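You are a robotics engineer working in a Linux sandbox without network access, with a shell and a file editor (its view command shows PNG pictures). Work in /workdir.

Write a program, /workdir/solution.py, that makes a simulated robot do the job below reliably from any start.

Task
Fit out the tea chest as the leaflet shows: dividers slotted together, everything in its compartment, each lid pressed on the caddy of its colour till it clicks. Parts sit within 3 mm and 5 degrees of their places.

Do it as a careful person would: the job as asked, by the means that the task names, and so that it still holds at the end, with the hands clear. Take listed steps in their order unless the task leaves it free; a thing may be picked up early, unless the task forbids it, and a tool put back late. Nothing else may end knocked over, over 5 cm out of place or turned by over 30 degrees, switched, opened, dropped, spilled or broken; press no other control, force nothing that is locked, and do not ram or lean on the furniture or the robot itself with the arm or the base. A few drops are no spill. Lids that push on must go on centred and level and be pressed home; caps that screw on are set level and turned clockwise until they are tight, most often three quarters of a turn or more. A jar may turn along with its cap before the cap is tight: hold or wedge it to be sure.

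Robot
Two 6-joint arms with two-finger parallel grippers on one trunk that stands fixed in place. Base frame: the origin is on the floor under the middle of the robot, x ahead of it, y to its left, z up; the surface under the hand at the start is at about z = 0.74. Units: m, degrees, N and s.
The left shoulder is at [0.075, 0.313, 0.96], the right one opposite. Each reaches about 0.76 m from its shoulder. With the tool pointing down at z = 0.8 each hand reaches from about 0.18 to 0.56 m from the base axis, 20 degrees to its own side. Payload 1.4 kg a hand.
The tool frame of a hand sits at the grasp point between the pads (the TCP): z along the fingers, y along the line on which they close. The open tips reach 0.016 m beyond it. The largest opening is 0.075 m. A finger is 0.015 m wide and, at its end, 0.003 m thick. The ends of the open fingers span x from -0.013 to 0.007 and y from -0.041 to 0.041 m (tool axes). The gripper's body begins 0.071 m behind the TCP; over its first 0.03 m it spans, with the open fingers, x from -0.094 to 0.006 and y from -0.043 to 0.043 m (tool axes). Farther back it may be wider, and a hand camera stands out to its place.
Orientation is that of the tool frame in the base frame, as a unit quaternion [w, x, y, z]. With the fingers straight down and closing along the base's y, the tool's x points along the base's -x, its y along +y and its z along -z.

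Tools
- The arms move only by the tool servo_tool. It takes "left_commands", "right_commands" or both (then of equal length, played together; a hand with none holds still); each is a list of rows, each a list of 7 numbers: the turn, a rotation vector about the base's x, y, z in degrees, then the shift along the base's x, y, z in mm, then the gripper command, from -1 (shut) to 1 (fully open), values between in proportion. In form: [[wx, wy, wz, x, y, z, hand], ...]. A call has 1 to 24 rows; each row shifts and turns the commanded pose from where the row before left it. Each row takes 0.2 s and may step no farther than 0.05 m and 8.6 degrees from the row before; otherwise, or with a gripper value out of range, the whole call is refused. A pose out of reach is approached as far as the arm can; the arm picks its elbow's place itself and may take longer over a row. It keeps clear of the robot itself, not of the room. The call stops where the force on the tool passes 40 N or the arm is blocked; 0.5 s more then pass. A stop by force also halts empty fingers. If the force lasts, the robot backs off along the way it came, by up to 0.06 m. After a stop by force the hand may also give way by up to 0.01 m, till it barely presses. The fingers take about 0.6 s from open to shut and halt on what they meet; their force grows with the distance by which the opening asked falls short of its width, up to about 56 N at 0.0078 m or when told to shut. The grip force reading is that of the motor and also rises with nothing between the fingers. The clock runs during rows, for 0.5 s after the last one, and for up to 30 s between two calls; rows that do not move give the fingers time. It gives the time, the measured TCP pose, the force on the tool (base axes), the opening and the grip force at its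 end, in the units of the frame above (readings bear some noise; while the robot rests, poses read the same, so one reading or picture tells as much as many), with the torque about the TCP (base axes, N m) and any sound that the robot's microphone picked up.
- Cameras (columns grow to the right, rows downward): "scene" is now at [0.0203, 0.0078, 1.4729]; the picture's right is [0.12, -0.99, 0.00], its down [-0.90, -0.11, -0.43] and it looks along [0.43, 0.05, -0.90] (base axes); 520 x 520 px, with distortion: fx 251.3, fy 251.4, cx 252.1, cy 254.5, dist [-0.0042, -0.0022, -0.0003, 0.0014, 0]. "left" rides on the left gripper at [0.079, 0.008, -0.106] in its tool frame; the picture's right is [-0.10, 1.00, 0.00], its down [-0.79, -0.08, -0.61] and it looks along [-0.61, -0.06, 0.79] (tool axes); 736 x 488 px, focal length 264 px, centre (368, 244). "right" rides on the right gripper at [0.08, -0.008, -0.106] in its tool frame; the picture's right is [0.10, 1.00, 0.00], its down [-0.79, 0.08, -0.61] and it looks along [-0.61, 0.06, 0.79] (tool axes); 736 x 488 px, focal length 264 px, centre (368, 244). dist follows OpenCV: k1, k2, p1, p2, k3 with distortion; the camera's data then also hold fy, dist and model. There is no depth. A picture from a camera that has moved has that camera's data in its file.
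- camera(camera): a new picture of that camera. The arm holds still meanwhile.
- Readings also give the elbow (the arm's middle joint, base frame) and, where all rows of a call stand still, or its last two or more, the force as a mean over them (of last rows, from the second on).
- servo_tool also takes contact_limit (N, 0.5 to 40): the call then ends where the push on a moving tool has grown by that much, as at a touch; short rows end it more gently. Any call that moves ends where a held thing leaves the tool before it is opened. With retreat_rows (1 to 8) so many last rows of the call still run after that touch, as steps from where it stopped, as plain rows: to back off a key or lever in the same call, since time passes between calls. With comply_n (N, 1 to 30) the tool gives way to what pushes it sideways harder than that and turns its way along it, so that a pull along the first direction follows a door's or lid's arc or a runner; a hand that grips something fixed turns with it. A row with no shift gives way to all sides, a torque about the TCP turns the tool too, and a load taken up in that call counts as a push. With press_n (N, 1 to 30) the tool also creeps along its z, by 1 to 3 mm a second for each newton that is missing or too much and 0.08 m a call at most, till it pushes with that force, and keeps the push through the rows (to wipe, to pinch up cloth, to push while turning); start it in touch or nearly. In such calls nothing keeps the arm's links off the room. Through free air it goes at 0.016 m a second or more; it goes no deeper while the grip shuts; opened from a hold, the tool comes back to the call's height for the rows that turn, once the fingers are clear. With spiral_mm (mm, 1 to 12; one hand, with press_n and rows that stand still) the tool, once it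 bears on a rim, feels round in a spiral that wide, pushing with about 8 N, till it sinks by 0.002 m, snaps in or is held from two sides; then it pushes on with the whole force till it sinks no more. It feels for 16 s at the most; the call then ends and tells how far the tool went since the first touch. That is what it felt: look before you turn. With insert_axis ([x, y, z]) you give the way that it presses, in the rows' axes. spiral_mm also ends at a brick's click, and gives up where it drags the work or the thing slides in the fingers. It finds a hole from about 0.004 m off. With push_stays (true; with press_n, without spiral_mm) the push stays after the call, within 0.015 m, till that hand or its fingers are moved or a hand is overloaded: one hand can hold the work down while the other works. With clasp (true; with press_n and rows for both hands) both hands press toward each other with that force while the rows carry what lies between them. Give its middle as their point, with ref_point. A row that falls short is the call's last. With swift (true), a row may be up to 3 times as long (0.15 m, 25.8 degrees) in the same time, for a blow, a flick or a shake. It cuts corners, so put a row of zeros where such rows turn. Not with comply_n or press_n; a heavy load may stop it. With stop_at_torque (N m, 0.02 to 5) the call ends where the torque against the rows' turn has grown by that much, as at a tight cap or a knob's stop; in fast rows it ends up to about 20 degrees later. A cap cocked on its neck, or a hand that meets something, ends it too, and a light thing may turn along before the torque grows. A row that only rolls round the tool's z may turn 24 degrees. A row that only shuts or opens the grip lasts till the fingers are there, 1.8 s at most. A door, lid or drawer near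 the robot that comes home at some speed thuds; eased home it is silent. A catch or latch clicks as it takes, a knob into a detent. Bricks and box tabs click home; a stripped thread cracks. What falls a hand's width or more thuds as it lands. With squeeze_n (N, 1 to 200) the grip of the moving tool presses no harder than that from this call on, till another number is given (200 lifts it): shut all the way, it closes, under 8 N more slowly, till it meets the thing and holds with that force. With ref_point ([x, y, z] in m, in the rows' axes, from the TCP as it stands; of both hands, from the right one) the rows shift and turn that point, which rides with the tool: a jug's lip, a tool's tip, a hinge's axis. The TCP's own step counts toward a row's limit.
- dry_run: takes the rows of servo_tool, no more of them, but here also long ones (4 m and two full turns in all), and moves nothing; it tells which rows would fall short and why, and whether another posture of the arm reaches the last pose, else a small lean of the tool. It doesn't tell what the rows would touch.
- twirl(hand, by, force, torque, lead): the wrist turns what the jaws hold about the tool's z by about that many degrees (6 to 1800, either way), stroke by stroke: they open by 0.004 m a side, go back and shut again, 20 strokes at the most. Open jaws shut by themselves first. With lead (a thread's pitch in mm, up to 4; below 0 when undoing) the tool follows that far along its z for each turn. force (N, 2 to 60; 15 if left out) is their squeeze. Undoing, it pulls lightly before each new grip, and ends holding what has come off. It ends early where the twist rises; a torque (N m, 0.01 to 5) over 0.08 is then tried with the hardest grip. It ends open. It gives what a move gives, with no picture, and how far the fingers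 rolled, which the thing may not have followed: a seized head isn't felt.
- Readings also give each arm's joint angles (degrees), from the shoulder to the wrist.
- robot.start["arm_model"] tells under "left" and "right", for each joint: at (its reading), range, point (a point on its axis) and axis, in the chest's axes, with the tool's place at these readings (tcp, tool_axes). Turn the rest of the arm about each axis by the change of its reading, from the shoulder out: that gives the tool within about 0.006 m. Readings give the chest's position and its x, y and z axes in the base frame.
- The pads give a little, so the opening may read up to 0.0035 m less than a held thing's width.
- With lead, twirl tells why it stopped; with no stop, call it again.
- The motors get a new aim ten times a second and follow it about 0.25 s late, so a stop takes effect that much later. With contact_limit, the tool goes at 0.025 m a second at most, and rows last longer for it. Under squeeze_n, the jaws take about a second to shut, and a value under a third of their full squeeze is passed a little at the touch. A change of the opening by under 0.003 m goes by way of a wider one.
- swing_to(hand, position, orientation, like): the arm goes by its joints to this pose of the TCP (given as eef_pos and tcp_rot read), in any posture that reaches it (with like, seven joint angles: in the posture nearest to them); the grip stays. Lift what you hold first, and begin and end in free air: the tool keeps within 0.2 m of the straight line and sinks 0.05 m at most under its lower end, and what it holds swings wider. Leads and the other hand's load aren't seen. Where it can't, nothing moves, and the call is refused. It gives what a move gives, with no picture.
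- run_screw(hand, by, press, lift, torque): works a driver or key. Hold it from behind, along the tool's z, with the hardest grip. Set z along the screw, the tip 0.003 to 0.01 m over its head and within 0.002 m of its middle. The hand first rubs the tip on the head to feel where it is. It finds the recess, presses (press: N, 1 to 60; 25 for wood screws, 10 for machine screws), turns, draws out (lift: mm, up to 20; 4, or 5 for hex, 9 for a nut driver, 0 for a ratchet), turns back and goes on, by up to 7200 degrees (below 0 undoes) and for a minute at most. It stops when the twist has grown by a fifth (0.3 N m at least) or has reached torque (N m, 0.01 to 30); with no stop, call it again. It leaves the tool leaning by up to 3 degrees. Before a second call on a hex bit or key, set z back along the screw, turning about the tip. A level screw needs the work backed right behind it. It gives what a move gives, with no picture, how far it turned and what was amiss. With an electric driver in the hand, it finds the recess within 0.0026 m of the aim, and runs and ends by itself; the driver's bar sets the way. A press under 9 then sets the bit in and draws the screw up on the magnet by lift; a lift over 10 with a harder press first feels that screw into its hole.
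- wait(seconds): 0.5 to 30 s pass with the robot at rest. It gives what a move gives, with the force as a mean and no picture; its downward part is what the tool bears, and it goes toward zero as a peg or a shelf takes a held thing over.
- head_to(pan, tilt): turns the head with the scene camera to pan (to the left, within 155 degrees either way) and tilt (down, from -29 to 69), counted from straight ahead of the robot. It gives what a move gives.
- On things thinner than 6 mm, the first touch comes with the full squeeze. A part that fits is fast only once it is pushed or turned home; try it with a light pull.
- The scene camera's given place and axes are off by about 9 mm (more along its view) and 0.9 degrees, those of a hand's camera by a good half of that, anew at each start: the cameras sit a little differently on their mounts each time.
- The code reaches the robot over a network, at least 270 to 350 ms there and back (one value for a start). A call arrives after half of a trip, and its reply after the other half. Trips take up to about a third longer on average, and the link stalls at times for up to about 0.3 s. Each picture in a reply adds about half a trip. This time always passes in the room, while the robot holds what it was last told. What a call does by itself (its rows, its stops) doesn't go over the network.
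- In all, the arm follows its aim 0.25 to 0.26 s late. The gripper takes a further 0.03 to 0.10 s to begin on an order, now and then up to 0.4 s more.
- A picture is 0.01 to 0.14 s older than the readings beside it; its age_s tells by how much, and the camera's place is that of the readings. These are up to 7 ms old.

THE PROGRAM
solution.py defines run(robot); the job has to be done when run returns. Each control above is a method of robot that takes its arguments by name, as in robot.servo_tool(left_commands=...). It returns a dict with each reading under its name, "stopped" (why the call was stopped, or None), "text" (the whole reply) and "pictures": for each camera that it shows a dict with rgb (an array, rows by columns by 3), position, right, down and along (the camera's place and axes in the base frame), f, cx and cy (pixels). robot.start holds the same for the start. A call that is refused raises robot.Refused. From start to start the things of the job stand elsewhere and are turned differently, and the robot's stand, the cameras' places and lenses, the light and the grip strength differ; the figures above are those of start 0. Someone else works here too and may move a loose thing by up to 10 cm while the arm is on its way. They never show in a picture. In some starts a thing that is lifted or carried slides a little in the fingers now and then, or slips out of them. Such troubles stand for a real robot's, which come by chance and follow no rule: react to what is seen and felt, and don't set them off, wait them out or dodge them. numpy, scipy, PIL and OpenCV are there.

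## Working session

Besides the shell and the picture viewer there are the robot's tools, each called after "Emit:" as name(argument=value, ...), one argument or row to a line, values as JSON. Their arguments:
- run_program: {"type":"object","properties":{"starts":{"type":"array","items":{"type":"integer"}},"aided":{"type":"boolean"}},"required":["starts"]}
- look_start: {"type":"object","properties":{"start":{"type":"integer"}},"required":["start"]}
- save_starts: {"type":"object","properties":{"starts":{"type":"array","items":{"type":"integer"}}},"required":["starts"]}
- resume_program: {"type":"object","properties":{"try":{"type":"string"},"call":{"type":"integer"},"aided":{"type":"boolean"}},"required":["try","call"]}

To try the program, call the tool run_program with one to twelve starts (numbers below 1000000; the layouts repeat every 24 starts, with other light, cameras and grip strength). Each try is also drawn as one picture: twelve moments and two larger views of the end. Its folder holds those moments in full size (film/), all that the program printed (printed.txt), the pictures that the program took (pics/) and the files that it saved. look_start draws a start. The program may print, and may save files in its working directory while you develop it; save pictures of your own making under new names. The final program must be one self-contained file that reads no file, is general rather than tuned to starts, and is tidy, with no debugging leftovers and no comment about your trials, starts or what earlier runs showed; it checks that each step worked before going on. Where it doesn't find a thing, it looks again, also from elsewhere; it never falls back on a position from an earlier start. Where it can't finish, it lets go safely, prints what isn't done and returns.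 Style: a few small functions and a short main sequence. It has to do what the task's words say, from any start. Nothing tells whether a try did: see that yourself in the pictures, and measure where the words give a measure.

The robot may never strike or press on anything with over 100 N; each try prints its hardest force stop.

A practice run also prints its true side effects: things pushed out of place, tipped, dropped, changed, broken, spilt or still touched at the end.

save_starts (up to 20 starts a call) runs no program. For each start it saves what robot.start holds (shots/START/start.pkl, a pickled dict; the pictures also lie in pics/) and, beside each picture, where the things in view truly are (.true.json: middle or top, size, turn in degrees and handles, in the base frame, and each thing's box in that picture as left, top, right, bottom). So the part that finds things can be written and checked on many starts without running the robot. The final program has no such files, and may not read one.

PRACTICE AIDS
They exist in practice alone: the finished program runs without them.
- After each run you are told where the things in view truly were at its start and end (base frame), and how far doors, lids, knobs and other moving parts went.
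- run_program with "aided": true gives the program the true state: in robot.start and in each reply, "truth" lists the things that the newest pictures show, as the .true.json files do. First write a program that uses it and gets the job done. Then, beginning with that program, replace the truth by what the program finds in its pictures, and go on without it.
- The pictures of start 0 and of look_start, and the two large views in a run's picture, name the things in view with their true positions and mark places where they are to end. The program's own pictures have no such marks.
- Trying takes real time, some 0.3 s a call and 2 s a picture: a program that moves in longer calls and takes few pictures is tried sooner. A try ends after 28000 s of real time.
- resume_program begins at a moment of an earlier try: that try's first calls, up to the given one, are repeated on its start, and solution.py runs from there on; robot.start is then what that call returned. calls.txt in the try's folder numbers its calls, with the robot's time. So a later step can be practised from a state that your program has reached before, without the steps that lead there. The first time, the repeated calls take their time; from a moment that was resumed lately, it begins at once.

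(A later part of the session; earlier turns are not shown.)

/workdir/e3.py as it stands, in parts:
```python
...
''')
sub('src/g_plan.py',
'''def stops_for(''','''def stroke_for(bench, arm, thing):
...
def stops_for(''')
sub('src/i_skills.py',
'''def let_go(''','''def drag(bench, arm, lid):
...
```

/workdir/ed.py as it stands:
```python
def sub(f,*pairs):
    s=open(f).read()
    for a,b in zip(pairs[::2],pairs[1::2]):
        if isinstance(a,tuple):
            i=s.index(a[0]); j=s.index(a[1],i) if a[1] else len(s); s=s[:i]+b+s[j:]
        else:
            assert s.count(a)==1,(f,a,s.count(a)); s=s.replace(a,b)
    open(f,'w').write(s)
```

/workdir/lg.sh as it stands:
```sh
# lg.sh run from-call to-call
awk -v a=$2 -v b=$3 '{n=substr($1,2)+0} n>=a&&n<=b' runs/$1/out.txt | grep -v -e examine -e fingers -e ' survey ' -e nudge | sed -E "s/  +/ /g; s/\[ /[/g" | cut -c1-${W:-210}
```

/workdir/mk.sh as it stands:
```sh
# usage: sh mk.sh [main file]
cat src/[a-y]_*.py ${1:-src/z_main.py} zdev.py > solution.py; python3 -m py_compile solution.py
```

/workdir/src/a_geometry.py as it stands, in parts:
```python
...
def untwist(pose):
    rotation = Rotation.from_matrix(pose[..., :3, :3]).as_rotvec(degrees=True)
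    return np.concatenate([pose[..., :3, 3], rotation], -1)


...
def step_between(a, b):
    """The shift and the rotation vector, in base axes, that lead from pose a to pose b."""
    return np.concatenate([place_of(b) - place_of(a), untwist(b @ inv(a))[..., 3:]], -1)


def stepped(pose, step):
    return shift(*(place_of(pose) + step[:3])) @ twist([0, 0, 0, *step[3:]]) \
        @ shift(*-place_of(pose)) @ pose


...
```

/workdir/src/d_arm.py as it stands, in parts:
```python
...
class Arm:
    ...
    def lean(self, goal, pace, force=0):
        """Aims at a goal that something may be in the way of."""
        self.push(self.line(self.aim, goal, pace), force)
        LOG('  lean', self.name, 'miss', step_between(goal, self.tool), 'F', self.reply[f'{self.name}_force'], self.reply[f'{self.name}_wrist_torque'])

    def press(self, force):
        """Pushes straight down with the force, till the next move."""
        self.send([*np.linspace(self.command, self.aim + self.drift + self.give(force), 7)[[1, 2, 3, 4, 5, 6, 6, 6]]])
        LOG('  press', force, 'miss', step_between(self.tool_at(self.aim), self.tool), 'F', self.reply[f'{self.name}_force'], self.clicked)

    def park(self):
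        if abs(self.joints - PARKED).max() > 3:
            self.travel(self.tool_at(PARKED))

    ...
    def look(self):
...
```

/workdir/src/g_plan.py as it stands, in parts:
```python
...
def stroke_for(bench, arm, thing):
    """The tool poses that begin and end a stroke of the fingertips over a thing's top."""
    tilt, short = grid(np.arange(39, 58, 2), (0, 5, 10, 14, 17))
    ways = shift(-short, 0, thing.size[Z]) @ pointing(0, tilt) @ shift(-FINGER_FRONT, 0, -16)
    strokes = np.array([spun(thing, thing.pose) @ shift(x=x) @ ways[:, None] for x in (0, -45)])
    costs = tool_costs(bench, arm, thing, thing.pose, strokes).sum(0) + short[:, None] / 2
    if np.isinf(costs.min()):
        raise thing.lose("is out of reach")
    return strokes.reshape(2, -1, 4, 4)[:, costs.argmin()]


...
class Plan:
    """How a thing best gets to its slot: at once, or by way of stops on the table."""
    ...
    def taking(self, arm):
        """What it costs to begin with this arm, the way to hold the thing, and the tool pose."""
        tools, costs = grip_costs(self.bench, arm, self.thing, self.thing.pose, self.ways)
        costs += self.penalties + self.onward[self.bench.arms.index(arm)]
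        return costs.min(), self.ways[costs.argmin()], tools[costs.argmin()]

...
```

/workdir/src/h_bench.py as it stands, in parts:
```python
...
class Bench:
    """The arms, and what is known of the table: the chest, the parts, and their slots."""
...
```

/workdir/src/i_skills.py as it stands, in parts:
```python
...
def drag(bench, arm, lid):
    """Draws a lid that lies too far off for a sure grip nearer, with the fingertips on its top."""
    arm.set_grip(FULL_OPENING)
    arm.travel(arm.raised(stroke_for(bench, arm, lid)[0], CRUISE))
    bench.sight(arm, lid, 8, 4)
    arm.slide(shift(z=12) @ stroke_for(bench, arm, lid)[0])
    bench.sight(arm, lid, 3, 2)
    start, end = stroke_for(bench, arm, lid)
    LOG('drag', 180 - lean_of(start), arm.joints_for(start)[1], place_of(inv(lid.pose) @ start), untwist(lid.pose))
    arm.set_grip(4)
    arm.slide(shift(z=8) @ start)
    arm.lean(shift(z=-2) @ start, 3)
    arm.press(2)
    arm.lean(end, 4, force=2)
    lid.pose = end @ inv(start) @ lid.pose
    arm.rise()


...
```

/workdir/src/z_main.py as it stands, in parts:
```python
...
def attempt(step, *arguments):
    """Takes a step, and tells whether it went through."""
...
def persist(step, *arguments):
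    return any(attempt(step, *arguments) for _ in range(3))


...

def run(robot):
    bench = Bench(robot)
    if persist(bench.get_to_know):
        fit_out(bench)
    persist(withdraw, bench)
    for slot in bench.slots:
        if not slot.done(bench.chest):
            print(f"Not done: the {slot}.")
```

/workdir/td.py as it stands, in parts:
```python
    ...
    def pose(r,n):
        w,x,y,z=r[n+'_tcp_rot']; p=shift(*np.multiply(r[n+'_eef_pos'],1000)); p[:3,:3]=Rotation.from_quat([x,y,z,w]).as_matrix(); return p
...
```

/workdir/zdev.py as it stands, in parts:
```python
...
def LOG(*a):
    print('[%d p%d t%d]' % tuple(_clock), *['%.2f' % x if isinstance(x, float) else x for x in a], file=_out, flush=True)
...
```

```bash
cd /workdir && sleep 120; cat /tmp/t7all.out; grep -h -E "take .* lid" runs/01[2-4]*/out.txt | awk '{print $8, $10}' | sort -n | tail -12;  grep -E "take .* lid" runs/01[2-4]*/out.txt | awk '$8>14' | cut -c1-200
```

```text
008_start25 35s []
008_start29 58s ['blue lid [-3  4 10] 0/0']
008_start32 45s ['green lid [ 0 -5  9] 0/0', 'yellow lid [-2 -2  5] 13/0']
008_start39 32s []
008_start41 55s []
008_start43 19s []
009_start0 45s []
009_start2 29s []
009_start5 40s []
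009_start6 57s []
012_start0 18s []
012_start1 36s ['green lid [ 1 -1 14] 12/14']
012_start13 41s ['amber jar [-81  45   8] 0/0']
012_start2 25s []
012_start22 75s ['amber jar [ 0 10  5] 11/0']
012_start5 42s []
012_start6 46s []
012_start8 35s ['blue lid [-3 -4  4] 5/13', 'white jar [1 2 7] 10/0']
13.48 35.10
14.00 29.73
15.41 29.91
16.02 25.02
16.06 29.94
16.13 29.79
16.28 25.11
16.70 34.76
17.27 29.95
21.29 39.87
47.01 54.52
59.63 54.42
runs/013_start0/out.txt:[650 p185 t1290] take red lid right 16.06 tilt 29.94 30.00 at [532.8   33.1  792.02   0.26   0.3   71.37]
runs/013_start0/out.txt:[674 p189 t1327] take red lid left 16.02 tilt 25.02 25.00 at [529.09  21.92 792.2   -0.02   0.01  68.08]
runs/013_start0/out.txt:[821 p217 t1551] take blue lid right 21.29 tilt 39.87 40.00 at [536.6  -30.05 793.78   0.14   0.02  78.39]
runs/013_start0/out.txt:[844 p221 t1587] take blue lid left 17.27 tilt 29.95 30.00 at [525.73 -23.34 792.    -0.09   0.27 -34.24]
runs/013_start0/out.txt:[910 p233 t1681] take blue lid right 16.28 tilt 25.11 25.00 at [530.22 -24.05 793.1   -0.04   0.35 -72.42]
runs/013_start28/out.txt:[894 p300 t1744] take red lid right 16.13 tilt 29.79 30.00 at [542.58 -69.03 790.84   0.1    0.22 -76.21]
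runs/013_start30/out.txt:[442 p137 t806] take green lid left 16.70 tilt 34.76 35.00 at [591.09  -9.85 792.64   0.15   0.24  31.62]
runs/013_start30/out.txt:[529 p155 t929] take yellow lid right 15.41 tilt 29.91 30.00 at [590.52 -52.92 793.46  -0.18   0.    46.98]
runs/014_start47/out.txt:[346 p114 t590] take green lid right 47.01 tilt 54.52 55.00 at [ 766.66 -398.55  736.99    0.06    0.49   11.8 ]
runs/014_start52/out.txt:[397 p126 t722] take green lid right 59.63 tilt 54.42 55.00 at [ 772.5  -397.27  737.79   -0.34    0.69    6.75]
```

```bash
cd /workdir && python3 - <<'EOF'
s=open('src/z_main.py').read()
s=s[:s.index('def run(robot)')]+'''def run(robot):
    bench = Bench(robot)
    persist(bench.get_to_know)
    lid = max((p for p in bench.parts if p.kind == "lid" and p.pose is not None), key=lambda p: p.pose[X, 3])
    slot = next(s for s in bench.slots if (s.kind, s.colour) == (lid.kind, lid.colour))
    arm = bench.arms[int(lid.pose[Y, 3] < 0)]
    for _ in range(2):
        attempt(drag, bench, arm, lid)
        LOG('expected', untwist(lid.pose), [(t['name'], t['centre']) for t in _last[0].get('truth') or [] if 'lid' in t['name']])
        attempt(bench.sight, arm, lid, 8, 4)
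        if lid.pose is None:
            attempt(bench.search, lid)
        LOG('cost', Plan(bench, lid, slot).taking(arm)[0], [(t['name'], t['centre']) for t in _last[0].get('truth') or [] if 'lid' in t['name']])
    arm.park()
'''
open('m_drag.py','w').write(s)
EOF
sh mk.sh m_drag.py
```

```text
(no output)
```

Emit:
run_program(
  starts=[52,76,47,71],
  aided=true,
)

```text
start 52: the program ran to its end; ended at 204 s after 77 calls; force stops 0; side effects: none; picture: runs/016_start52/film.png
truly, at the start (base frame, m): long divider middle [0.488, 0.146, 0.767], turned 0.0 degrees; short divider middle [0.408, 0.188, 0.767], turned 0.0 degrees; short divider middle [0.408, 0.238, 0.767], turned 0.0 degrees; short divider middle [0.408, 0.288, 0.767], turned 0.0 degrees; short divider middle [0.408, 0.338, 0.767], turned 0.0 degrees; green tea caddy middle [0.691, -0.224, 0.77], turned 119.0 degrees; yellow tea caddy middle [0.454, -0.443, 0.778], turned -63.0 degrees; red tea caddy middle [0.577, -0.522, 0.775], turned -5.0 degrees; blue tea caddy middle [0.6, -0.297, 0.778], turned -90.0 degrees; purple tea caddy middle [0.314, -0.291, 0.774], turned -30.0 degrees; honey jar middle [0.639, 0.252, 0.777], turned 25.0 degrees; creamer jar middle [0.614, 0.352, 0.777], turned -128.0 degrees; pink sugar carton middle [0.531, 0.3, 0.777], turned 116.0 degrees; creamer jar middle [0.462, 0.433, 0.769], turned -130.0 degrees; honey jar middle [0.685, 0.473, 0.769], turned -117.0 degrees; green caddy lid middle [0.778, -0.393, 0.748], turned -116.0 degrees
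truly, at the end (base frame, m): long divider middle [0.488, 0.146, 0.767], turned 0.0 degrees; short divider middle [0.408, 0.188, 0.767], turned 0.0 degrees; short divider middle [0.408, 0.238, 0.767], turned 0.0 degrees; short divider middle [0.408, 0.288, 0.767], turned 0.0 degrees; short divider middle [0.408, 0.338, 0.767], turned 0.0 degrees; green tea caddy middle [0.691, -0.224, 0.77], turned 119.0 degrees; yellow tea caddy middle [0.454, -0.443, 0.778], turned -63.0 degrees; red tea caddy middle [0.577, -0.522, 0.775], turned -5.0 degrees; blue tea caddy middle [0.6, -0.297, 0.778], turned -90.0 degrees; purple tea caddy middle [0.314, -0.291, 0.774], turned -30.0 degrees; honey jar middle [0.639, 0.252, 0.777], turned 25.0 degrees; creamer jar middle [0.614, 0.352, 0.777], turned -128.0 degrees; pink sugar carton middle [0.531, 0.3, 0.777], turned 116.0 degrees; creamer jar middle [0.462, 0.433, 0.769], turned -130.0 degrees; honey jar middle [0.685, 0.473, 0.769], turned -117.0 degrees; green caddy lid middle [0.777, -0.393, 0.748], turned -116.0 degrees

start 76: the program ran to its end; ended at 193 s after 77 calls; force stops 0; side effects: none; picture: runs/016_start76/film.png
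truly, at the start (base frame, m): long divider middle [0.488, 0.146, 0.767], turned 0.0 degrees; short divider middle [0.408, 0.188, 0.767], turned 0.0 degrees; short divider middle [0.408, 0.238, 0.767], turned 0.0 degrees; short divider middle [0.408, 0.288, 0.767], turned 0.0 degrees; short divider middle [0.408, 0.338, 0.767], turned 0.0 degrees; green tea caddy middle [0.691, -0.223, 0.77], turned 119.0 degrees; yellow tea caddy middle [0.454, -0.443, 0.778], turned -63.0 degrees; red tea caddy middle [0.577, -0.522, 0.775], turned -5.0 degrees; blue tea caddy middle [0.6, -0.297, 0.778], turned -90.0 degrees; purple tea caddy middle [0.314, -0.291, 0.774], turned -30.0 degrees; honey jar middle [0.639, 0.252, 0.777], turned 25.0 degrees; creamer jar middle [0.614, 0.352, 0.777], turned -128.0 degrees; pink sugar carton middle [0.531, 0.3, 0.777], turned 116.0 degrees; creamer jar middle [0.462, 0.434, 0.769], turned -130.0 degrees; honey jar middle [0.685, 0.473, 0.769], turned -117.0 degrees; green caddy lid middle [0.779, -0.393, 0.748], turned -116.0 degrees
truly, at the end (base frame, m): long divider middle [0.488, 0.146, 0.767], turned 0.0 degrees; short divider middle [0.408, 0.188, 0.767], turned 0.0 degrees; short divider middle [0.408, 0.238, 0.767], turned 0.0 degrees; short divider middle [0.408, 0.288, 0.767], turned 0.0 degrees; short divider middle [0.408, 0.338, 0.767], turned 0.0 degrees; green tea caddy middle [0.691, -0.223, 0.77], turned 119.0 degrees; yellow tea caddy middle [0.454, -0.443, 0.778], turned -63.0 degrees; red tea caddy middle [0.577, -0.522, 0.775], turned -5.0 degrees; blue tea caddy middle [0.6, -0.297, 0.778], turned -90.0 degrees; purple tea caddy middle [0.314, -0.291, 0.774], turned -30.0 degrees; honey jar middle [0.639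, 0.252, 0.777], turned 25.0 degrees; creamer jar middle [0.614, 0.352, 0.777], turned -128.0 degrees; pink sugar carton middle [0.531, 0.3, 0.777], turned 116.0 degrees; creamer jar middle [0.462, 0.434, 0.769], turned -130.0 degrees; honey jar middle [0.685, 0.473, 0.769], turned -117.0 degrees; green caddy lid middle [0.779, -0.393, 0.748], turned -116.0 degrees

start 47: the program ran to its end; ended at 197 s after 78 calls; force stops 0; side effects: none; picture: runs/016_start47/film.png
truly, at the start (base frame, m): long divider middle [0.488, 0.146, 0.767], turned 0.0 degrees; short divider middle [0.408, 0.188, 0.767], turned 0.0 degrees; short divider middle [0.408, 0.238, 0.767], turned 0.0 degrees; short divider middle [0.408, 0.288, 0.767], turned 0.0 degrees; short divider middle [0.408, 0.338, 0.767], turned 0.0 degrees; green tea caddy middle [0.395, -0.522, 0.775], turned 129.0 degrees; yellow tea caddy middle [0.496, -0.487, 0.778], turned 46.0 degrees; red tea caddy middle [0.6, -0.467, 0.778], turned -90.0 degrees; blue tea caddy middle [0.316, -0.487, 0.775], turned 98.0 degrees; purple tea caddy middle [0.586, -0.574, 0.77], turned 152.0 degrees; honey jar middle [0.634, 0.35, 0.777], turned 45.0 degrees; creamer jar middle [0.495, 0.452, 0.769], turned -52.0 degrees; pink sugar carton middle [0.626, 0.239, 0.777], turned -52.0 degrees; creamer jar middle [0.517, 0.355, 0.777], turned 99.0 degrees; honey jar middle [0.734, 0.269, 0.769], turned 36.0 degrees; green caddy lid middle [0.759, -0.405, 0.748], turned -5.0 degrees
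truly, at the end (base frame, m): long divider middle [0.488, 0.146, 0.767], turned 0.0 degrees; short divider middle [0.408, 0.188, 0.767], turned 0.0 degrees; short divider middle [0.408, 0.238, 0.767], turned 0.0 degrees; short divider middle [0.408, 0.288, 0.767], turned 0.0 degrees; short divider middle [0.408, 0.338, 0.767], turned 0.0 degrees; green tea caddy middle [0.395, -0.522, 0.775], turned 129.0 degrees; yellow tea caddy middle [0.496, -0.487, 0.778], turned 46.0 degrees; red tea caddy middle [0.6, -0.467, 0.778], turned -90.0 degrees; blue tea caddy middle [0.316, -0.487, 0.775], turned 98.0 degrees; purple tea caddy middle [0.586, -0.574, 0.77], turned 152.0 degrees; honey jar middle [0.634, 0.35, 0.777], turned 45.0 degrees; creamer jar middle [0.495, 0.452, 0.769], turned -52.0 degrees; pink sugar carton middle [0.626, 0.239, 0.777], turned -52.0 degrees; creamer jar middle [0.517, 0.355, 0.777], turned 99.0 degrees; honey jar middle [0.734, 0.269, 0.769], turned 36.0 degrees; green caddy lid middle [0.759, -0.405, 0.748], turned -5.0 degrees

start 71: the program ran to its end; ended at 207 s after 77 calls; force stops 0; side effects: none; picture: runs/016_start71/film.png
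truly, at the start (base frame, m): long divider middle [0.488, 0.146, 0.767], turned 0.0 degrees; short divider middle [0.408, 0.188, 0.767], turned 0.0 degrees; short divider middle [0.408, 0.238, 0.767], turned 0.0 degrees; short divider middle [0.408, 0.288, 0.767], turned 0.0 degrees; short divider middle [0.408, 0.338, 0.767], turned 0.0 degrees; green tea caddy middle [0.395, -0.522, 0.775], turned 129.0 degrees; yellow tea caddy middle [0.496, -0.487, 0.778], turned 46.0 degrees; red tea caddy middle [0.6, -0.467, 0.778], turned -90.0 degrees; blue tea caddy middle [0.316, -0.487, 0.775], turned 98.0 degrees; purple tea caddy middle [0.586, -0.574, 0.77], turned 152.0 degrees; honey jar middle [0.634, 0.35, 0.777], turned 45.0 degrees; creamer jar middle [0.495, 0.452, 0.769], turned -52.0 degrees; pink sugar carton middle [0.626, 0.239, 0.777], turned -52.0 degrees; creamer jar middle [0.517, 0.355, 0.777], turned 99.0 degrees; green caddy lid middle [0.759, -0.405, 0.748], turned -5.0 degrees; yellow caddy lid middle [0.364, -0.136, 0.748], turned -45.0 degrees
truly, at the end (base frame, m): long divider middle [0.488, 0.146, 0.767], turned 0.0 degrees; short divider middle [0.408, 0.188, 0.767], turned 0.0 degrees; short divider middle [0.408, 0.238, 0.767], turned 0.0 degrees; short divider middle [0.408, 0.288, 0.767], turned 0.0 degrees; short divider middle [0.408, 0.338, 0.767], turned 0.0 degrees; green tea caddy middle [0.395, -0.522, 0.775], turned 129.0 degrees; yellow tea caddy middle [0.496, -0.487, 0.778], turned 46.0 degrees; red tea caddy middle [0.6, -0.467, 0.778], turned -90.0 degrees; blue tea caddy middle [0.316, -0.487, 0.775], turned 98.0 degrees; purple tea caddy middle [0.586, -0.574, 0.77], turned 152.0 degrees; honey jar middle [0.634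, 0.35, 0.777], turned 45.0 degrees; creamer jar middle [0.495, 0.452, 0.769], turned -52.0 degrees; pink sugar carton middle [0.626, 0.239, 0.777], turned -52.0 degrees; creamer jar middle [0.517, 0.355, 0.777], turned 99.0 degrees; honey jar middle [0.734, 0.269, 0.769], turned 36.0 degrees; green caddy lid middle [0.759, -0.405, 0.748], turned -5.0 degrees
```

```bash
cd /workdir; for s in 52 47; do W=230 sh lg.sh 016_start$s 55 100 | grep -v -E "bounds|examine"; echo; done
```

```text
[56 p25 t131] move right 14 miss [-0.48 1.31 1.55 0.14 -0.04 -0.01] F [0.7, 0.6, 0.3]
[57 p25 t163] move right 21 miss [0.65 2.63 0.36 -0.22 -0.18 0.42] F [-3.9, 0.8, 0.7]
[58 p26 t163] sight green lid [-4.27 2.58 0.89 -0.04 0.37 2.38] q 0.87 0.94 shown 0.80 [0.57 0.33 0.44 0.36 0.26 1.56]
[59 p26 t166] move right 7 miss [2.4 -0.95 2.74 -0.21 -0.32 -0.25] F [12.6, -2.6, -2.6]
[60 p27 t166] sight green lid [0.06 -0.3 1.03 0.08 0.03 -0.77] q 0.99 0.21 shown 0.89 [0.56 0.34 0.33 0.22 0.2 3.73]
[60 p27 t166] drag 56.49 5.91 [-19.31 3.71 30.5 ] [772.69 -396.62 738.09 -0. 0.52 2.23]
[61 p27 t168] move right 1 miss [-2.34 -0.97 -4.72 0.1 0.29 0.13] F [17.9, -3.2, -4.2]
[62 p27 t170] lean right miss [2.57 -0.57 7.25 0.04 -0.63 -0.32] F [-4.1, 0.0, 1.2] [-0.04, -0.06, 0.02]
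[63 p27 t172] press 2 miss [4.18 0.91 2.11 -0.15 -1.12 -0.27] F [1.9, -0.7, 2.7] False
[64 p27 t176] lean right miss [2.85 0.98 -2.44 -0.12 -0.45 -0.27] F [4.9, -0.6, 0.8] [0.08, 0.28, 0.02]
[65 p27 t179] move right 9 miss [-0.39 1.58 -1.66 0.22 0.23 -0.15] F [0.3, 0.4, -1.3]
[65 p27 t179] expected [728.2 -389.86 738.5 -0. 0.52 2.23] [('green caddy lid', [0.778, -0.393, 0.748])]
[66 p28 t179] sight green lid [44.65 -8.33 -0.39 -0.11 0.03 0.03] q 0.93 0.92 shown 1.00 [0.67 0.36 0.46 0.34 0.25 2.21]
[66 p28 t179] cost 56.79 [('green caddy lid', [0.778, -0.393, 0.748])]
[67 p28 t181] move right 4 miss [1.42 -2.72 1.71 -0.24 -0.16 0.01] F [-6.0, 0.7, 0.0]
[68 p29 t181] sight green lid [-0.07 0.18 -1.32 0.13 -0.12 4.78] q 0.84 0.94 shown 0.82 [0.58 0.33 0.44 0.36 0.26 1.59]
[69 p29 t185] move right 7 miss [-0.02 -0.28 2.72 0.13 -0.55 0.09] F [0.2, 0.0, 0.6]
[70 p30 t185] sight green lid [-0.3 0.75 1.21 -0.14 0.11 0.21] q 0.99 0.24 shown 0.89 [0.56 0.34 0.33 0.22 0.2 3.76]
[70 p30 t185] drag 56.51 5.57 [-18.58 6.44 30.5 ] [772.48 -397.26 737.99 -0.14 0.55 7.25]
[71 p30 t187] move right 2 miss [0.1 1.84 -0.72 0.02 0.41 0.18] F [-5.3, -0.3, 1.3]
[72 p30 t188] lean right miss [2.82 -1.22 2.66 0.04 -0.82 -0.37] F [-8.3, 0.5, 2.1] [-0.03, -0.03, 0.01]
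[73 p30 t191] press 2 miss [3.31 -2.06 1.74 -0.16 -1.37 -0.61] F [-3.9, 1.2, 2.7] False
[74 p30 t194] lean right miss [2.21 -3.27 -0.23 -0.06 -1.16 -0.45] F [6.0, -2.1, 0.9] [0.07, 0.37, 0.06]
[75 p30 t197] move right 10 miss [-1.69 -1.27 -4.76 -0.09 0.46 -0.57] F [8.3, -0.8, -3.4]
[75 p30 t197] expected [728.44 -388.01 738.38 -0.14 0.55 7.25] [('green caddy lid', [0.777, -0.393, 0.748])]
[76 p31 t197] sight green lid [43.47 -9.68 0.01 0.08 -0.08 0.5 ] q 0.93 0.92 shown 1.00 [0.64 0.38 0.45 0.33 0.25 2.25]
[76 p31 t197] cost 55.35 [('green caddy lid', [0.777, -0.393, 0.748])]
[77 p31 t204] move right 19 miss [-1.11 1.05 0.9 0.48 -0.37 0.15] F [1.1, -0.7, 0.5]
[77 p31 t204] real 323.68 cpu 43.45

[55 p24 t127] move right 7 miss [-3.04 -1.04 2.76 -0.11 -0.16 0.11] F [1.3, 0.2, -1.7]
[57 p25 t131] move right 13 miss [4.03 1.62 -1.07 -0.09 0.2 -0.29] F [0.6, -0.3, 0.8]
[58 p25 t156] move right 20 miss [1.86 -0.42 4.15 -0.19 -0.34 0.4 ] F [4.1, -0.2, 1.0]
[59 p26 t156] sight green lid [-4.01 1.94 -0.19 0.07 0.16 1.3 ] q 0.86 1.00 shown 0.84 [0.52 0.33 0.42 0.35 0.26 1.48]
[60 p26 t159] move right 7 miss [-1.23 0.81 -3.66 0.22 0.39 -0. ] F [-5.9, 0.6, 1.6]
[61 p27 t159] sight green lid [0.3 -0.02 0.66 -0.04 -0.3 0.03] q 0.91 0.16 shown 0.88 [0.61 0.34 0.33 0.23 0.21 3.89]
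[61 p27 t159] drag 56.96 3.78 [-9.55 1.46 30.5 ] [767.43 -396.68 737.03 -0.06 0.05 1.62]
[62 p27 t161] move right 1 miss [0.64 0.79 0.08 0.12 -0.05 -0.05] F [4.7, -0.8, 0.4]
[63 p27 t163] lean right miss [-0.76 -1.44 3.25 -0.28 -0.44 0.05] F [-1.2, 0.1, 1.3] [0.02, 0.03, -0.05]
[64 p27 t165] press 2 miss [0.6 -2.04 1.86 -0.3 -0.79 0.06] F [-1.1, -0.1, 3.5] False
[65 p27 t169] lean right miss [3.23 -1.15 2.18 -0.36 -1.29 0.25] F [13.2, -0.7, 0.7] [0.23, 0.55, -0.12]
[66 p27 t172] move right 10 miss [-1.13 -1.85 -1. -0.11 -0.01 0.01] F [1.4, -0.3, -1.4]
[66 p27 t172] expected [722.77 -391.14 737.06 -0.06 0.05 1.62] [('green caddy lid', [0.759, -0.405, 0.748])]
[67 p28 t172] sight green lid [43.72 -6.53 0.25 0.07 0.51 -0.03] q 0.96 0.98 shown 1.00 [0.64 0.34 0.43 0.33 0.24 2.22]
[67 p28 t172] cost 41.93 [('green caddy lid', [0.759, -0.405, 0.748])]
[68 p28 t175] move right 3 miss [1.07 0.61 4.62 -0.19 -0.13 -0.12] F [-8.7, 0.7, 1.7]
[69 p29 t175] sight green lid [-0.13 0.8 -0.91 -0.05 0.18 0.65] q 0.89 0.99 shown 0.80 [0.55 0.34 0.43 0.62 0.29 2.07]
[70 p29 t178] move right 7 miss [-0.86 -0.94 -3.22 0.16 -0.13 0.19] F [-0.8, -0.4, 0.7]
[71 p30 t178] sight green lid [0.69 -0.95 0.59 -0.03 -0.62 0.05] q 0.89 0.21 shown 0.88 [0.63 0.34 0.33 0.23 0.21 3.89]
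[71 p30 t178] drag 56.91 3.54 [-9.39 2.27 30.5 ] [767.05 -397.82 737. -0.09 0.12 2.29]
[72 p30 t180] move right 1 miss [-0.19 -0.75 -0.18 0.2 0.11 -0.05] F [3.9, -0.6, -1.0]
[73 p30 t182] lean right miss [3.1 1.18 3.75 -0.48 -0.99 -0.23] F [8.5, -1.4, -1.7] [0.09, 0.02, 0.0]
[74 p30 t184] press 2 miss [4.21 1.6 3.03 -0.49 -0.94 0.05] F [13.1, -1.0, 0.1] False
[75 p30 t188] lean right miss [4.92 -0.35 2.24 -0.4 -1.5 -0.03] F [5.7, -1.1, 0.9] [0.07, 0.35, 0.07]
[76 p30 t191] move right 10 miss [-0.83 1.58 0.88 -0.3 0.07 0.09] F [8.5, -1.0, -0.9]
[76 p30 t191] expected [722.92 -388.99 737.07 -0.09 0.12 2.29] [('green caddy lid', [0.759, -0.405, 0.748])]
[77 p31 t191] sight green lid [43.99 -8.6 0.13 -0.01 0.4 0.6 ] q 0.93 0.97 shown 1.00 [0.62 0.36 0.43 0.33 0.24 2.13]
[77 p31 t191] cost 42.21 [('green caddy lid', [0.759, -0.405, 0.748])]
[78 p31 t197] move right 19 miss [-2.46 0.16 -2.24 -0.05 -0.06 -0.37] F [0.1, 1.0, 0.8]
[78 p31 t197] real 328.14 cpu 36.83
```

View /workdir/runs/016_start47/film.png

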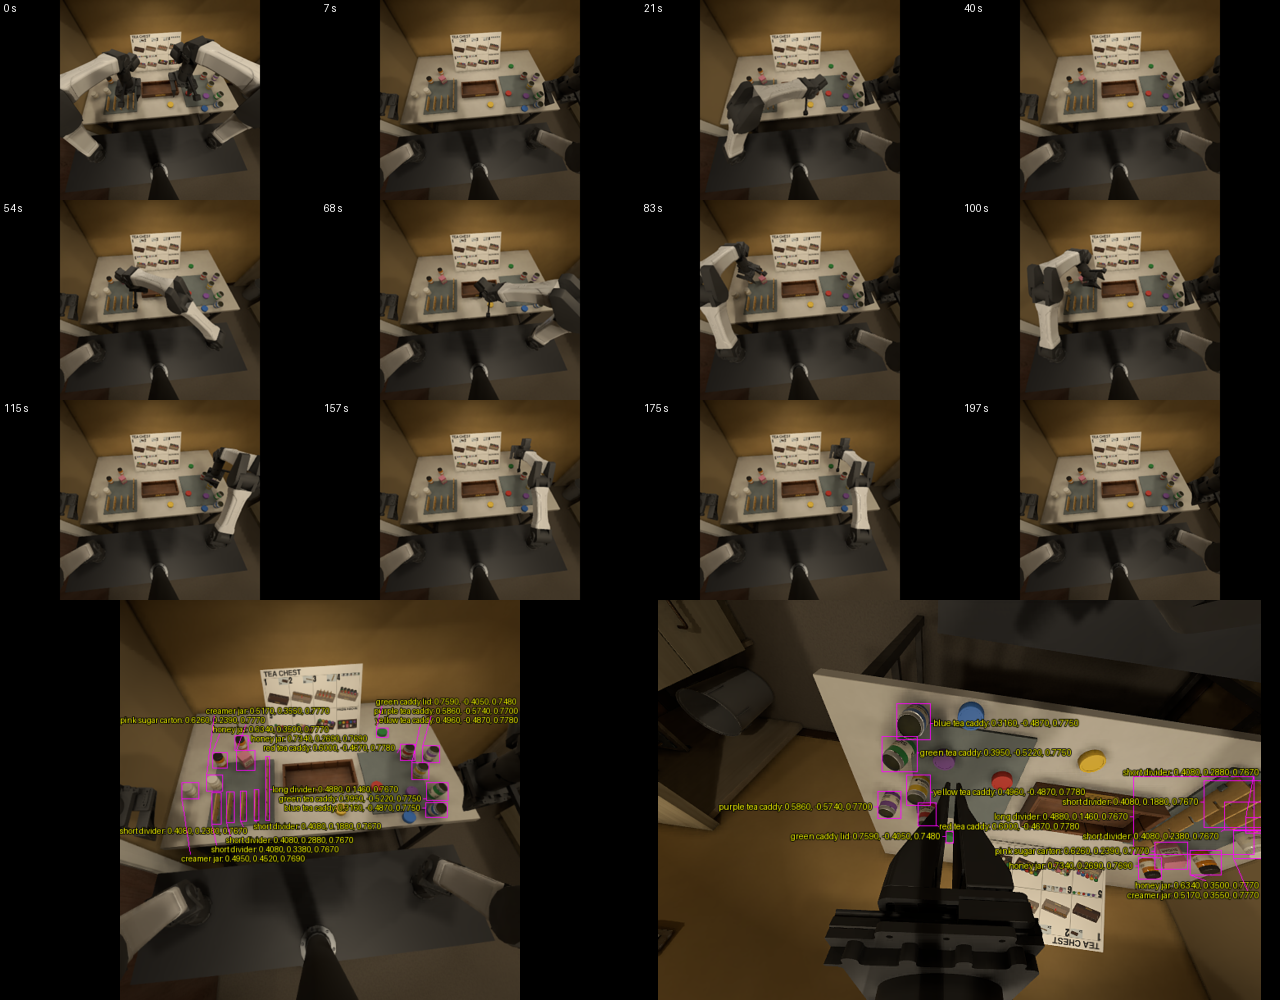

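```bash
cd /workdir && python3 - <<'EOF'
from ed import sub
sub('src/g_plan.py','np.arange(39, 58, 2)','np.arange(39, 54, 2)')
sub('src/i_skills.py','''    arm.press(2)
    arm.lean(end, 4, force=2)
''','''    arm.press(1.5)
    LOG('look', arm.look().rgb.shape)
    arm.lean(stepped(start, step_between(start, end) / 4), 4, force=1.5)
    LOG('look', arm.look().rgb.shape)
    arm.lean(end, 4, force=1.5)
    LOG('look', arm.look().rgb.shape)
''')
EOF
sh mk.sh m_drag.py
```

```text
(no output)
```

Emit:
resume_program(
  try="016_start52",
  call=2,
  aided=true,
)

```text
start 52: the program ran to its end; ended at 6 s after 0 calls; force stops 0; side effects: none; picture: runs/017_start52/film.png
truly, at the start (base frame, m): long divider middle [0.488, 0.146, 0.767], turned 0.0 degrees; short divider middle [0.408, 0.188, 0.767], turned 0.0 degrees; short divider middle [0.408, 0.238, 0.767], turned 0.0 degrees; short divider middle [0.408, 0.288, 0.767], turned 0.0 degrees; short divider middle [0.408, 0.338, 0.767], turned 0.0 degrees; green tea caddy middle [0.691, -0.224, 0.77], turned 119.0 degrees; yellow tea caddy middle [0.454, -0.443, 0.778], turned -63.0 degrees; red tea caddy middle [0.577, -0.522, 0.775], turned -5.0 degrees; blue tea caddy middle [0.6, -0.297, 0.778], turned -90.0 degrees; purple tea caddy middle [0.314, -0.291, 0.774], turned -30.0 degrees; honey jar middle [0.639, 0.252, 0.777], turned 25.0 degrees; creamer jar middle [0.614, 0.352, 0.777], turned -128.0 degrees; pink sugar carton middle [0.531, 0.3, 0.777], turned 116.0 degrees; creamer jar middle [0.462, 0.433, 0.769], turned -130.0 degrees; honey jar middle [0.685, 0.473, 0.769], turned -117.0 degrees; green caddy lid middle [0.778, -0.393, 0.748], turned -116.0 degrees
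truly, at the end (base frame, m): long divider middle [0.488, 0.146, 0.767], turned 0.0 degrees; short divider middle [0.408, 0.188, 0.767], turned 0.0 degrees; short divider middle [0.408, 0.238, 0.767], turned 0.0 degrees; short divider middle [0.408, 0.288, 0.767], turned 0.0 degrees; short divider middle [0.408, 0.338, 0.767], turned 0.0 degrees; green tea caddy middle [0.691, -0.224, 0.77], turned 119.0 degrees; yellow tea caddy middle [0.454, -0.443, 0.778], turned -63.0 degrees; red tea caddy middle [0.577, -0.522, 0.775], turned -5.0 degrees; blue tea caddy middle [0.6, -0.297, 0.778], turned -90.0 degrees; purple tea caddy middle [0.314, -0.291, 0.774], turned -30.0 degrees; honey jar middle [0.639, 0.252, 0.777], turned 25.0 degrees; creamer jar middle [0.614, 0.352, 0.777], turned -128.0 degrees; pink sugar carton middle [0.531, 0.3, 0.777], turned 116.0 degrees; creamer jar middle [0.462, 0.433, 0.769], turned -130.0 degrees; honey jar middle [0.685, 0.473, 0.769], turned -117.0 degrees; green caddy lid middle [0.778, -0.393, 0.748], turned -116.0 degrees

                 ~~~^^^^^^^^^^^^^^^^^^
  File "solution.py", line 701, in __init__
    self.given_mount = inv(forward(side, self.joints)) @ camera_pose(robot.start["pictures"][name])
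                                                                     ~~~~~~~~~~~~~~~~~~~~~~~^^^^^^
KeyError: 'left'
```

Emit:
run_program(
  starts=[52,47],
  aided=true,
)

```text
start 52: the program ran to its end; ended at 129 s after 56 calls; force stops 0; side effects: none; picture: runs/018_start52/film.png
truly, at the start (base frame, m): long divider middle [0.488, 0.146, 0.767], turned 0.0 degrees; short divider middle [0.408, 0.188, 0.767], turned 0.0 degrees; short divider middle [0.408, 0.238, 0.767], turned 0.0 degrees; short divider middle [0.408, 0.288, 0.767], turned 0.0 degrees; short divider middle [0.408, 0.338, 0.767], turned 0.0 degrees; green tea caddy middle [0.691, -0.224, 0.77], turned 119.0 degrees; yellow tea caddy middle [0.454, -0.443, 0.778], turned -63.0 degrees; red tea caddy middle [0.577, -0.522, 0.775], turned -5.0 degrees; blue tea caddy middle [0.6, -0.297, 0.778], turned -90.0 degrees; purple tea caddy middle [0.314, -0.291, 0.774], turned -30.0 degrees; honey jar middle [0.639, 0.252, 0.777], turned 25.0 degrees; creamer jar middle [0.614, 0.352, 0.777], turned -128.0 degrees; pink sugar carton middle [0.531, 0.3, 0.777], turned 116.0 degrees; creamer jar middle [0.462, 0.433, 0.769], turned -130.0 degrees; honey jar middle [0.685, 0.473, 0.769], turned -117.0 degrees; green caddy lid middle [0.778, -0.393, 0.748], turned -116.0 degrees
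truly, at the end (base frame, m): long divider middle [0.488, 0.146, 0.767], turned 0.0 degrees; short divider middle [0.408, 0.188, 0.767], turned 0.0 degrees; short divider middle [0.408, 0.238, 0.767], turned 0.0 degrees; short divider middle [0.408, 0.288, 0.767], turned 0.0 degrees; short divider middle [0.408, 0.338, 0.767], turned 0.0 degrees; green tea caddy middle [0.691, -0.224, 0.77], turned 119.0 degrees; yellow tea caddy middle [0.454, -0.443, 0.778], turned -63.0 degrees; red tea caddy middle [0.577, -0.522, 0.775], turned -5.0 degrees; blue tea caddy middle [0.6, -0.297, 0.778], turned -90.0 degrees; purple tea caddy middle [0.314, -0.291, 0.774], turned -30.0 degrees; honey jar middle [0.639, 0.252, 0.777], turned 25.0 degrees; creamer jar middle [0.614, 0.352, 0.777], turned -128.0 degrees; pink sugar carton middle [0.531, 0.3, 0.777], turned 116.0 degrees; creamer jar middle [0.462, 0.433, 0.769], turned -130.0 degrees; honey jar middle [0.685, 0.473, 0.769], turned -117.0 degrees; green caddy lid middle [0.778, -0.393, 0.748], turned -116.0 degrees
Setback: the green lid is out of reach.
ruth') or [] if 'lid' in t['name']])
                    ~~~~~~~^^^^^^^^^^
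  File "solution.py", line 51, in untwist
    rotation = Rotation.from_matrix(pose[..., :3, :3]).as_rotvec(degrees=True)
                                    ~~~~^^^^^^^^^^^^^
TypeError: 'NoneType' object is not subscriptable

start 47: the program ran to its end; ended at 204 s after 85 calls; force stops 0; side effects: none; picture: runs/018_start47/film.png
truly, at the start (base frame, m): long divider middle [0.488, 0.146, 0.767], turned 0.0 degrees; short divider middle [0.408, 0.188, 0.767], turned 0.0 degrees; short divider middle [0.408, 0.238, 0.767], turned 0.0 degrees; short divider middle [0.408, 0.288, 0.767], turned 0.0 degrees; short divider middle [0.408, 0.338, 0.767], turned 0.0 degrees; green tea caddy middle [0.395, -0.522, 0.775], turned 129.0 degrees; yellow tea caddy middle [0.496, -0.487, 0.778], turned 46.0 degrees; red tea caddy middle [0.6, -0.467, 0.778], turned -90.0 degrees; blue tea caddy middle [0.316, -0.487, 0.775], turned 98.0 degrees; purple tea caddy middle [0.586, -0.574, 0.77], turned 152.0 degrees; honey jar middle [0.634, 0.35, 0.777], turned 45.0 degrees; creamer jar middle [0.495, 0.452, 0.769], turned -52.0 degrees; pink sugar carton middle [0.626, 0.239, 0.777], turned -52.0 degrees; creamer jar middle [0.517, 0.355, 0.777], turned 99.0 degrees; honey jar middle [0.734, 0.269, 0.769], turned 36.0 degrees; green caddy lid middle [0.759, -0.405, 0.748], turned -5.0 degrees
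truly, at the end (base frame, m): long divider middle [0.488, 0.146, 0.767], turned 0.0 degrees; short divider middle [0.408, 0.188, 0.767], turned 0.0 degrees; short divider middle [0.408, 0.238, 0.767], turned 0.0 degrees; short divider middle [0.408, 0.288, 0.767], turned 0.0 degrees; short divider middle [0.408, 0.338, 0.767], turned 0.0 degrees; green tea caddy middle [0.395, -0.522, 0.775], turned 129.0 degrees; yellow tea caddy middle [0.496, -0.487, 0.778], turned 46.0 degrees; red tea caddy middle [0.6, -0.467, 0.778], turned -90.0 degrees; blue tea caddy middle [0.316, -0.487, 0.775], turned 98.0 degrees; purple tea caddy middle [0.586, -0.574, 0.77], turned 152.0 degrees; honey jar middle [0.634, 0.35, 0.777], turned 45.0 degrees; creamer jar middle [0.495, 0.452, 0.769], turned -52.0 degrees; pink sugar carton middle [0.626, 0.239, 0.777], turned -52.0 degrees; creamer jar middle [0.517, 0.355, 0.777], turned 99.0 degrees; honey jar middle [0.734, 0.269, 0.769], turned 36.0 degrees; green caddy lid middle [0.759, -0.405, 0.748], turned -5.0 degrees
```

```bash
cd /workdir; for s in 52 47; do W=230 sh lg.sh 018_start$s 58 100 | grep -v -E "bounds|examine| move "; echo; done; ls runs/018_start52/pics | tail -24
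```

```text
[58 p26 t160] sight green lid [-3.42 1.48 -0.2 -0.08 0.26 0.84] q 0.89 0.97 shown 1.00 [0.54 0.33 0.43 0.35 0.26 1.8 ]
[60 p27 t163] sight green lid [-0.07 -0.26 0.41 0.15 -0.06 -0.2 ] q 0.83 0.08 shown 0.87 [0.71 0.36 0.34 0.24 0.24 3.96]
[60 p27 t163] drag 52.67 6.60 [-24.95 5.84 31.14] [767.5 -397.88 737.33 0.01 0.34 1.88]
[62 p27 t166] lean right miss [4.08 0.63 9.18 -0.05 -0.9 0.29] F [-4.6, -0.3, 1.2] [0.02, -0.03, -0.01]
[63 p27 t168] press 1.50 miss [2.11 1.53 2.68 -0.17 -0.63 0.34] F [-1.5, -0.4, 1.5] False
[64 p28 t168] look (488, 736, 3)
[65 p28 t170] lean right miss [-1.5 0.73 -4. -0.01 0.2 -0.02] F [9.7, -1.3, -1.5] [0.0, -0.07, 0.01]
[66 p29 t170] look (488, 736, 3)
[67 p29 t174] lean right miss [-8.08 1.63 -13.57 0.16 2.01 0.08] F [2.0, -1.1, -1.4] [-0.01, -0.01, 0.06]
[68 p30 t174] look (488, 736, 3)
[69 p30 t177] expected [723.37 -389.07 737.6 0.01 0.34 1.88] [('green caddy lid', [0.759, -0.405, 0.748])]
[70 p31 t177] sight green lid [44. -10.36 -0.25 0.02 0.09 -0.03] q 0.93 0.98 shown 1.00 [0.83 0.38 0.5 0.31 0.27 3.2 ]
[70 p31 t177] cost 43.22 [('green caddy lid', [0.759, -0.405, 0.748])]
[72 p32 t180] sight green lid [-0.95 0.08 -0.52 0.04 0.07 0.01] q 0.93 0.99 shown 1.00 [0.55 0.35 0.44 0.34 0.26 1.92]
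[74 p33 t183] sight green lid [0.99 1.14 0.35 -0.12 -0.06 -0.21] q 0.96 0.19 shown 0.89 [0.68 0.35 0.34 0.23 0.21 3.94]
[74 p33 t183] drag 52.59 5.50 [-24.65 7.01 31.14] [767.41 -398.21 737.17 -0.04 0.44 1.65]
[76 p33 t187] lean right miss [0.95 0.39 3.53 -0.08 -0.5 0.01] F [-1.3, -0.4, 0.4] [0.04, 0.01, 0.03]
[77 p33 t190] press 1.50 miss [4.33 0.8 2.39 -0.54 -1.57 0.12] F [2.6, -0.5, 2.1] False
[78 p34 t190] look (488, 736, 3)
[79 p34 t192] lean right miss [-1.74 0.74 -4.34 -0.1 -0. -0.04] F [2.0, -0.6, 0.2] [-0.01, -0.13, -0.01]
[80 p35 t192] look (488, 736, 3)
[81 p35 t195] lean right miss [-8.23 1.27 -13.65 0.16 1.69 0.22] F [2.6, -0.6, -0.5] [0.01, 0.0, 0.03]
[82 p36 t195] look (488, 736, 3)
[83 p36 t198] expected [723.8 -387.14 737.5 -0.04 0.44 1.65] [('green caddy lid', [0.759, -0.405, 0.748])]
[84 p37 t198] sight green lid [43.86 -11.38 0.01 0.03 0.02 -0.56] q 0.95 0.98 shown 1.00 [0.89 0.41 0.51 0.31 0.27 3.4 ]
[84 p37 t198] cost 42.90 [('green caddy lid', [0.759, -0.405, 0.748])]
[85 p37 t204] real 326.30 cpu 49.10

041_left.json
041_left.png
043_left.json
043_left.png
046_left.json
046_left.png
048_left.json
048_left.png
051_left.json
051_left.png
053_left.json
053_left.png
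057_right.json
057_right.png
061_right.json
061_right.png
063_right.json
063_right.png
066_right.json
066_right.png
068_right.json
068_right.png
071_right.json
071_right.png
```

```bash
cd /workdir && ls runs/018_start47/pics | grep png | tail -12; python3 - <<'EOF'
import cv2,glob,numpy as np
f=sorted(glob.glob('runs/018_start47/pics/*right.png'))[-12:]
ims=[cv2.imread(x)[130:330,240:500] for x in f[1:5]]
ims=[cv2.resize(np.clip(i*1.6,0,255).astype('u1'),None,fx=2.4,fy=2.4,interpolation=cv2.INTER_CUBIC) for i in ims]
cv2.imwrite('v/a.png',np.vstack([np.hstack(ims[:2]),np.hstack(ims[2:])]))
EOF
```

```text
075_right.png
077_right.png
082_right.png
084_right.png
086_right.png
088_right.png
091_right.png
093_right.png
097_right.png
100_right.png
102_right.png
104_right.png
```

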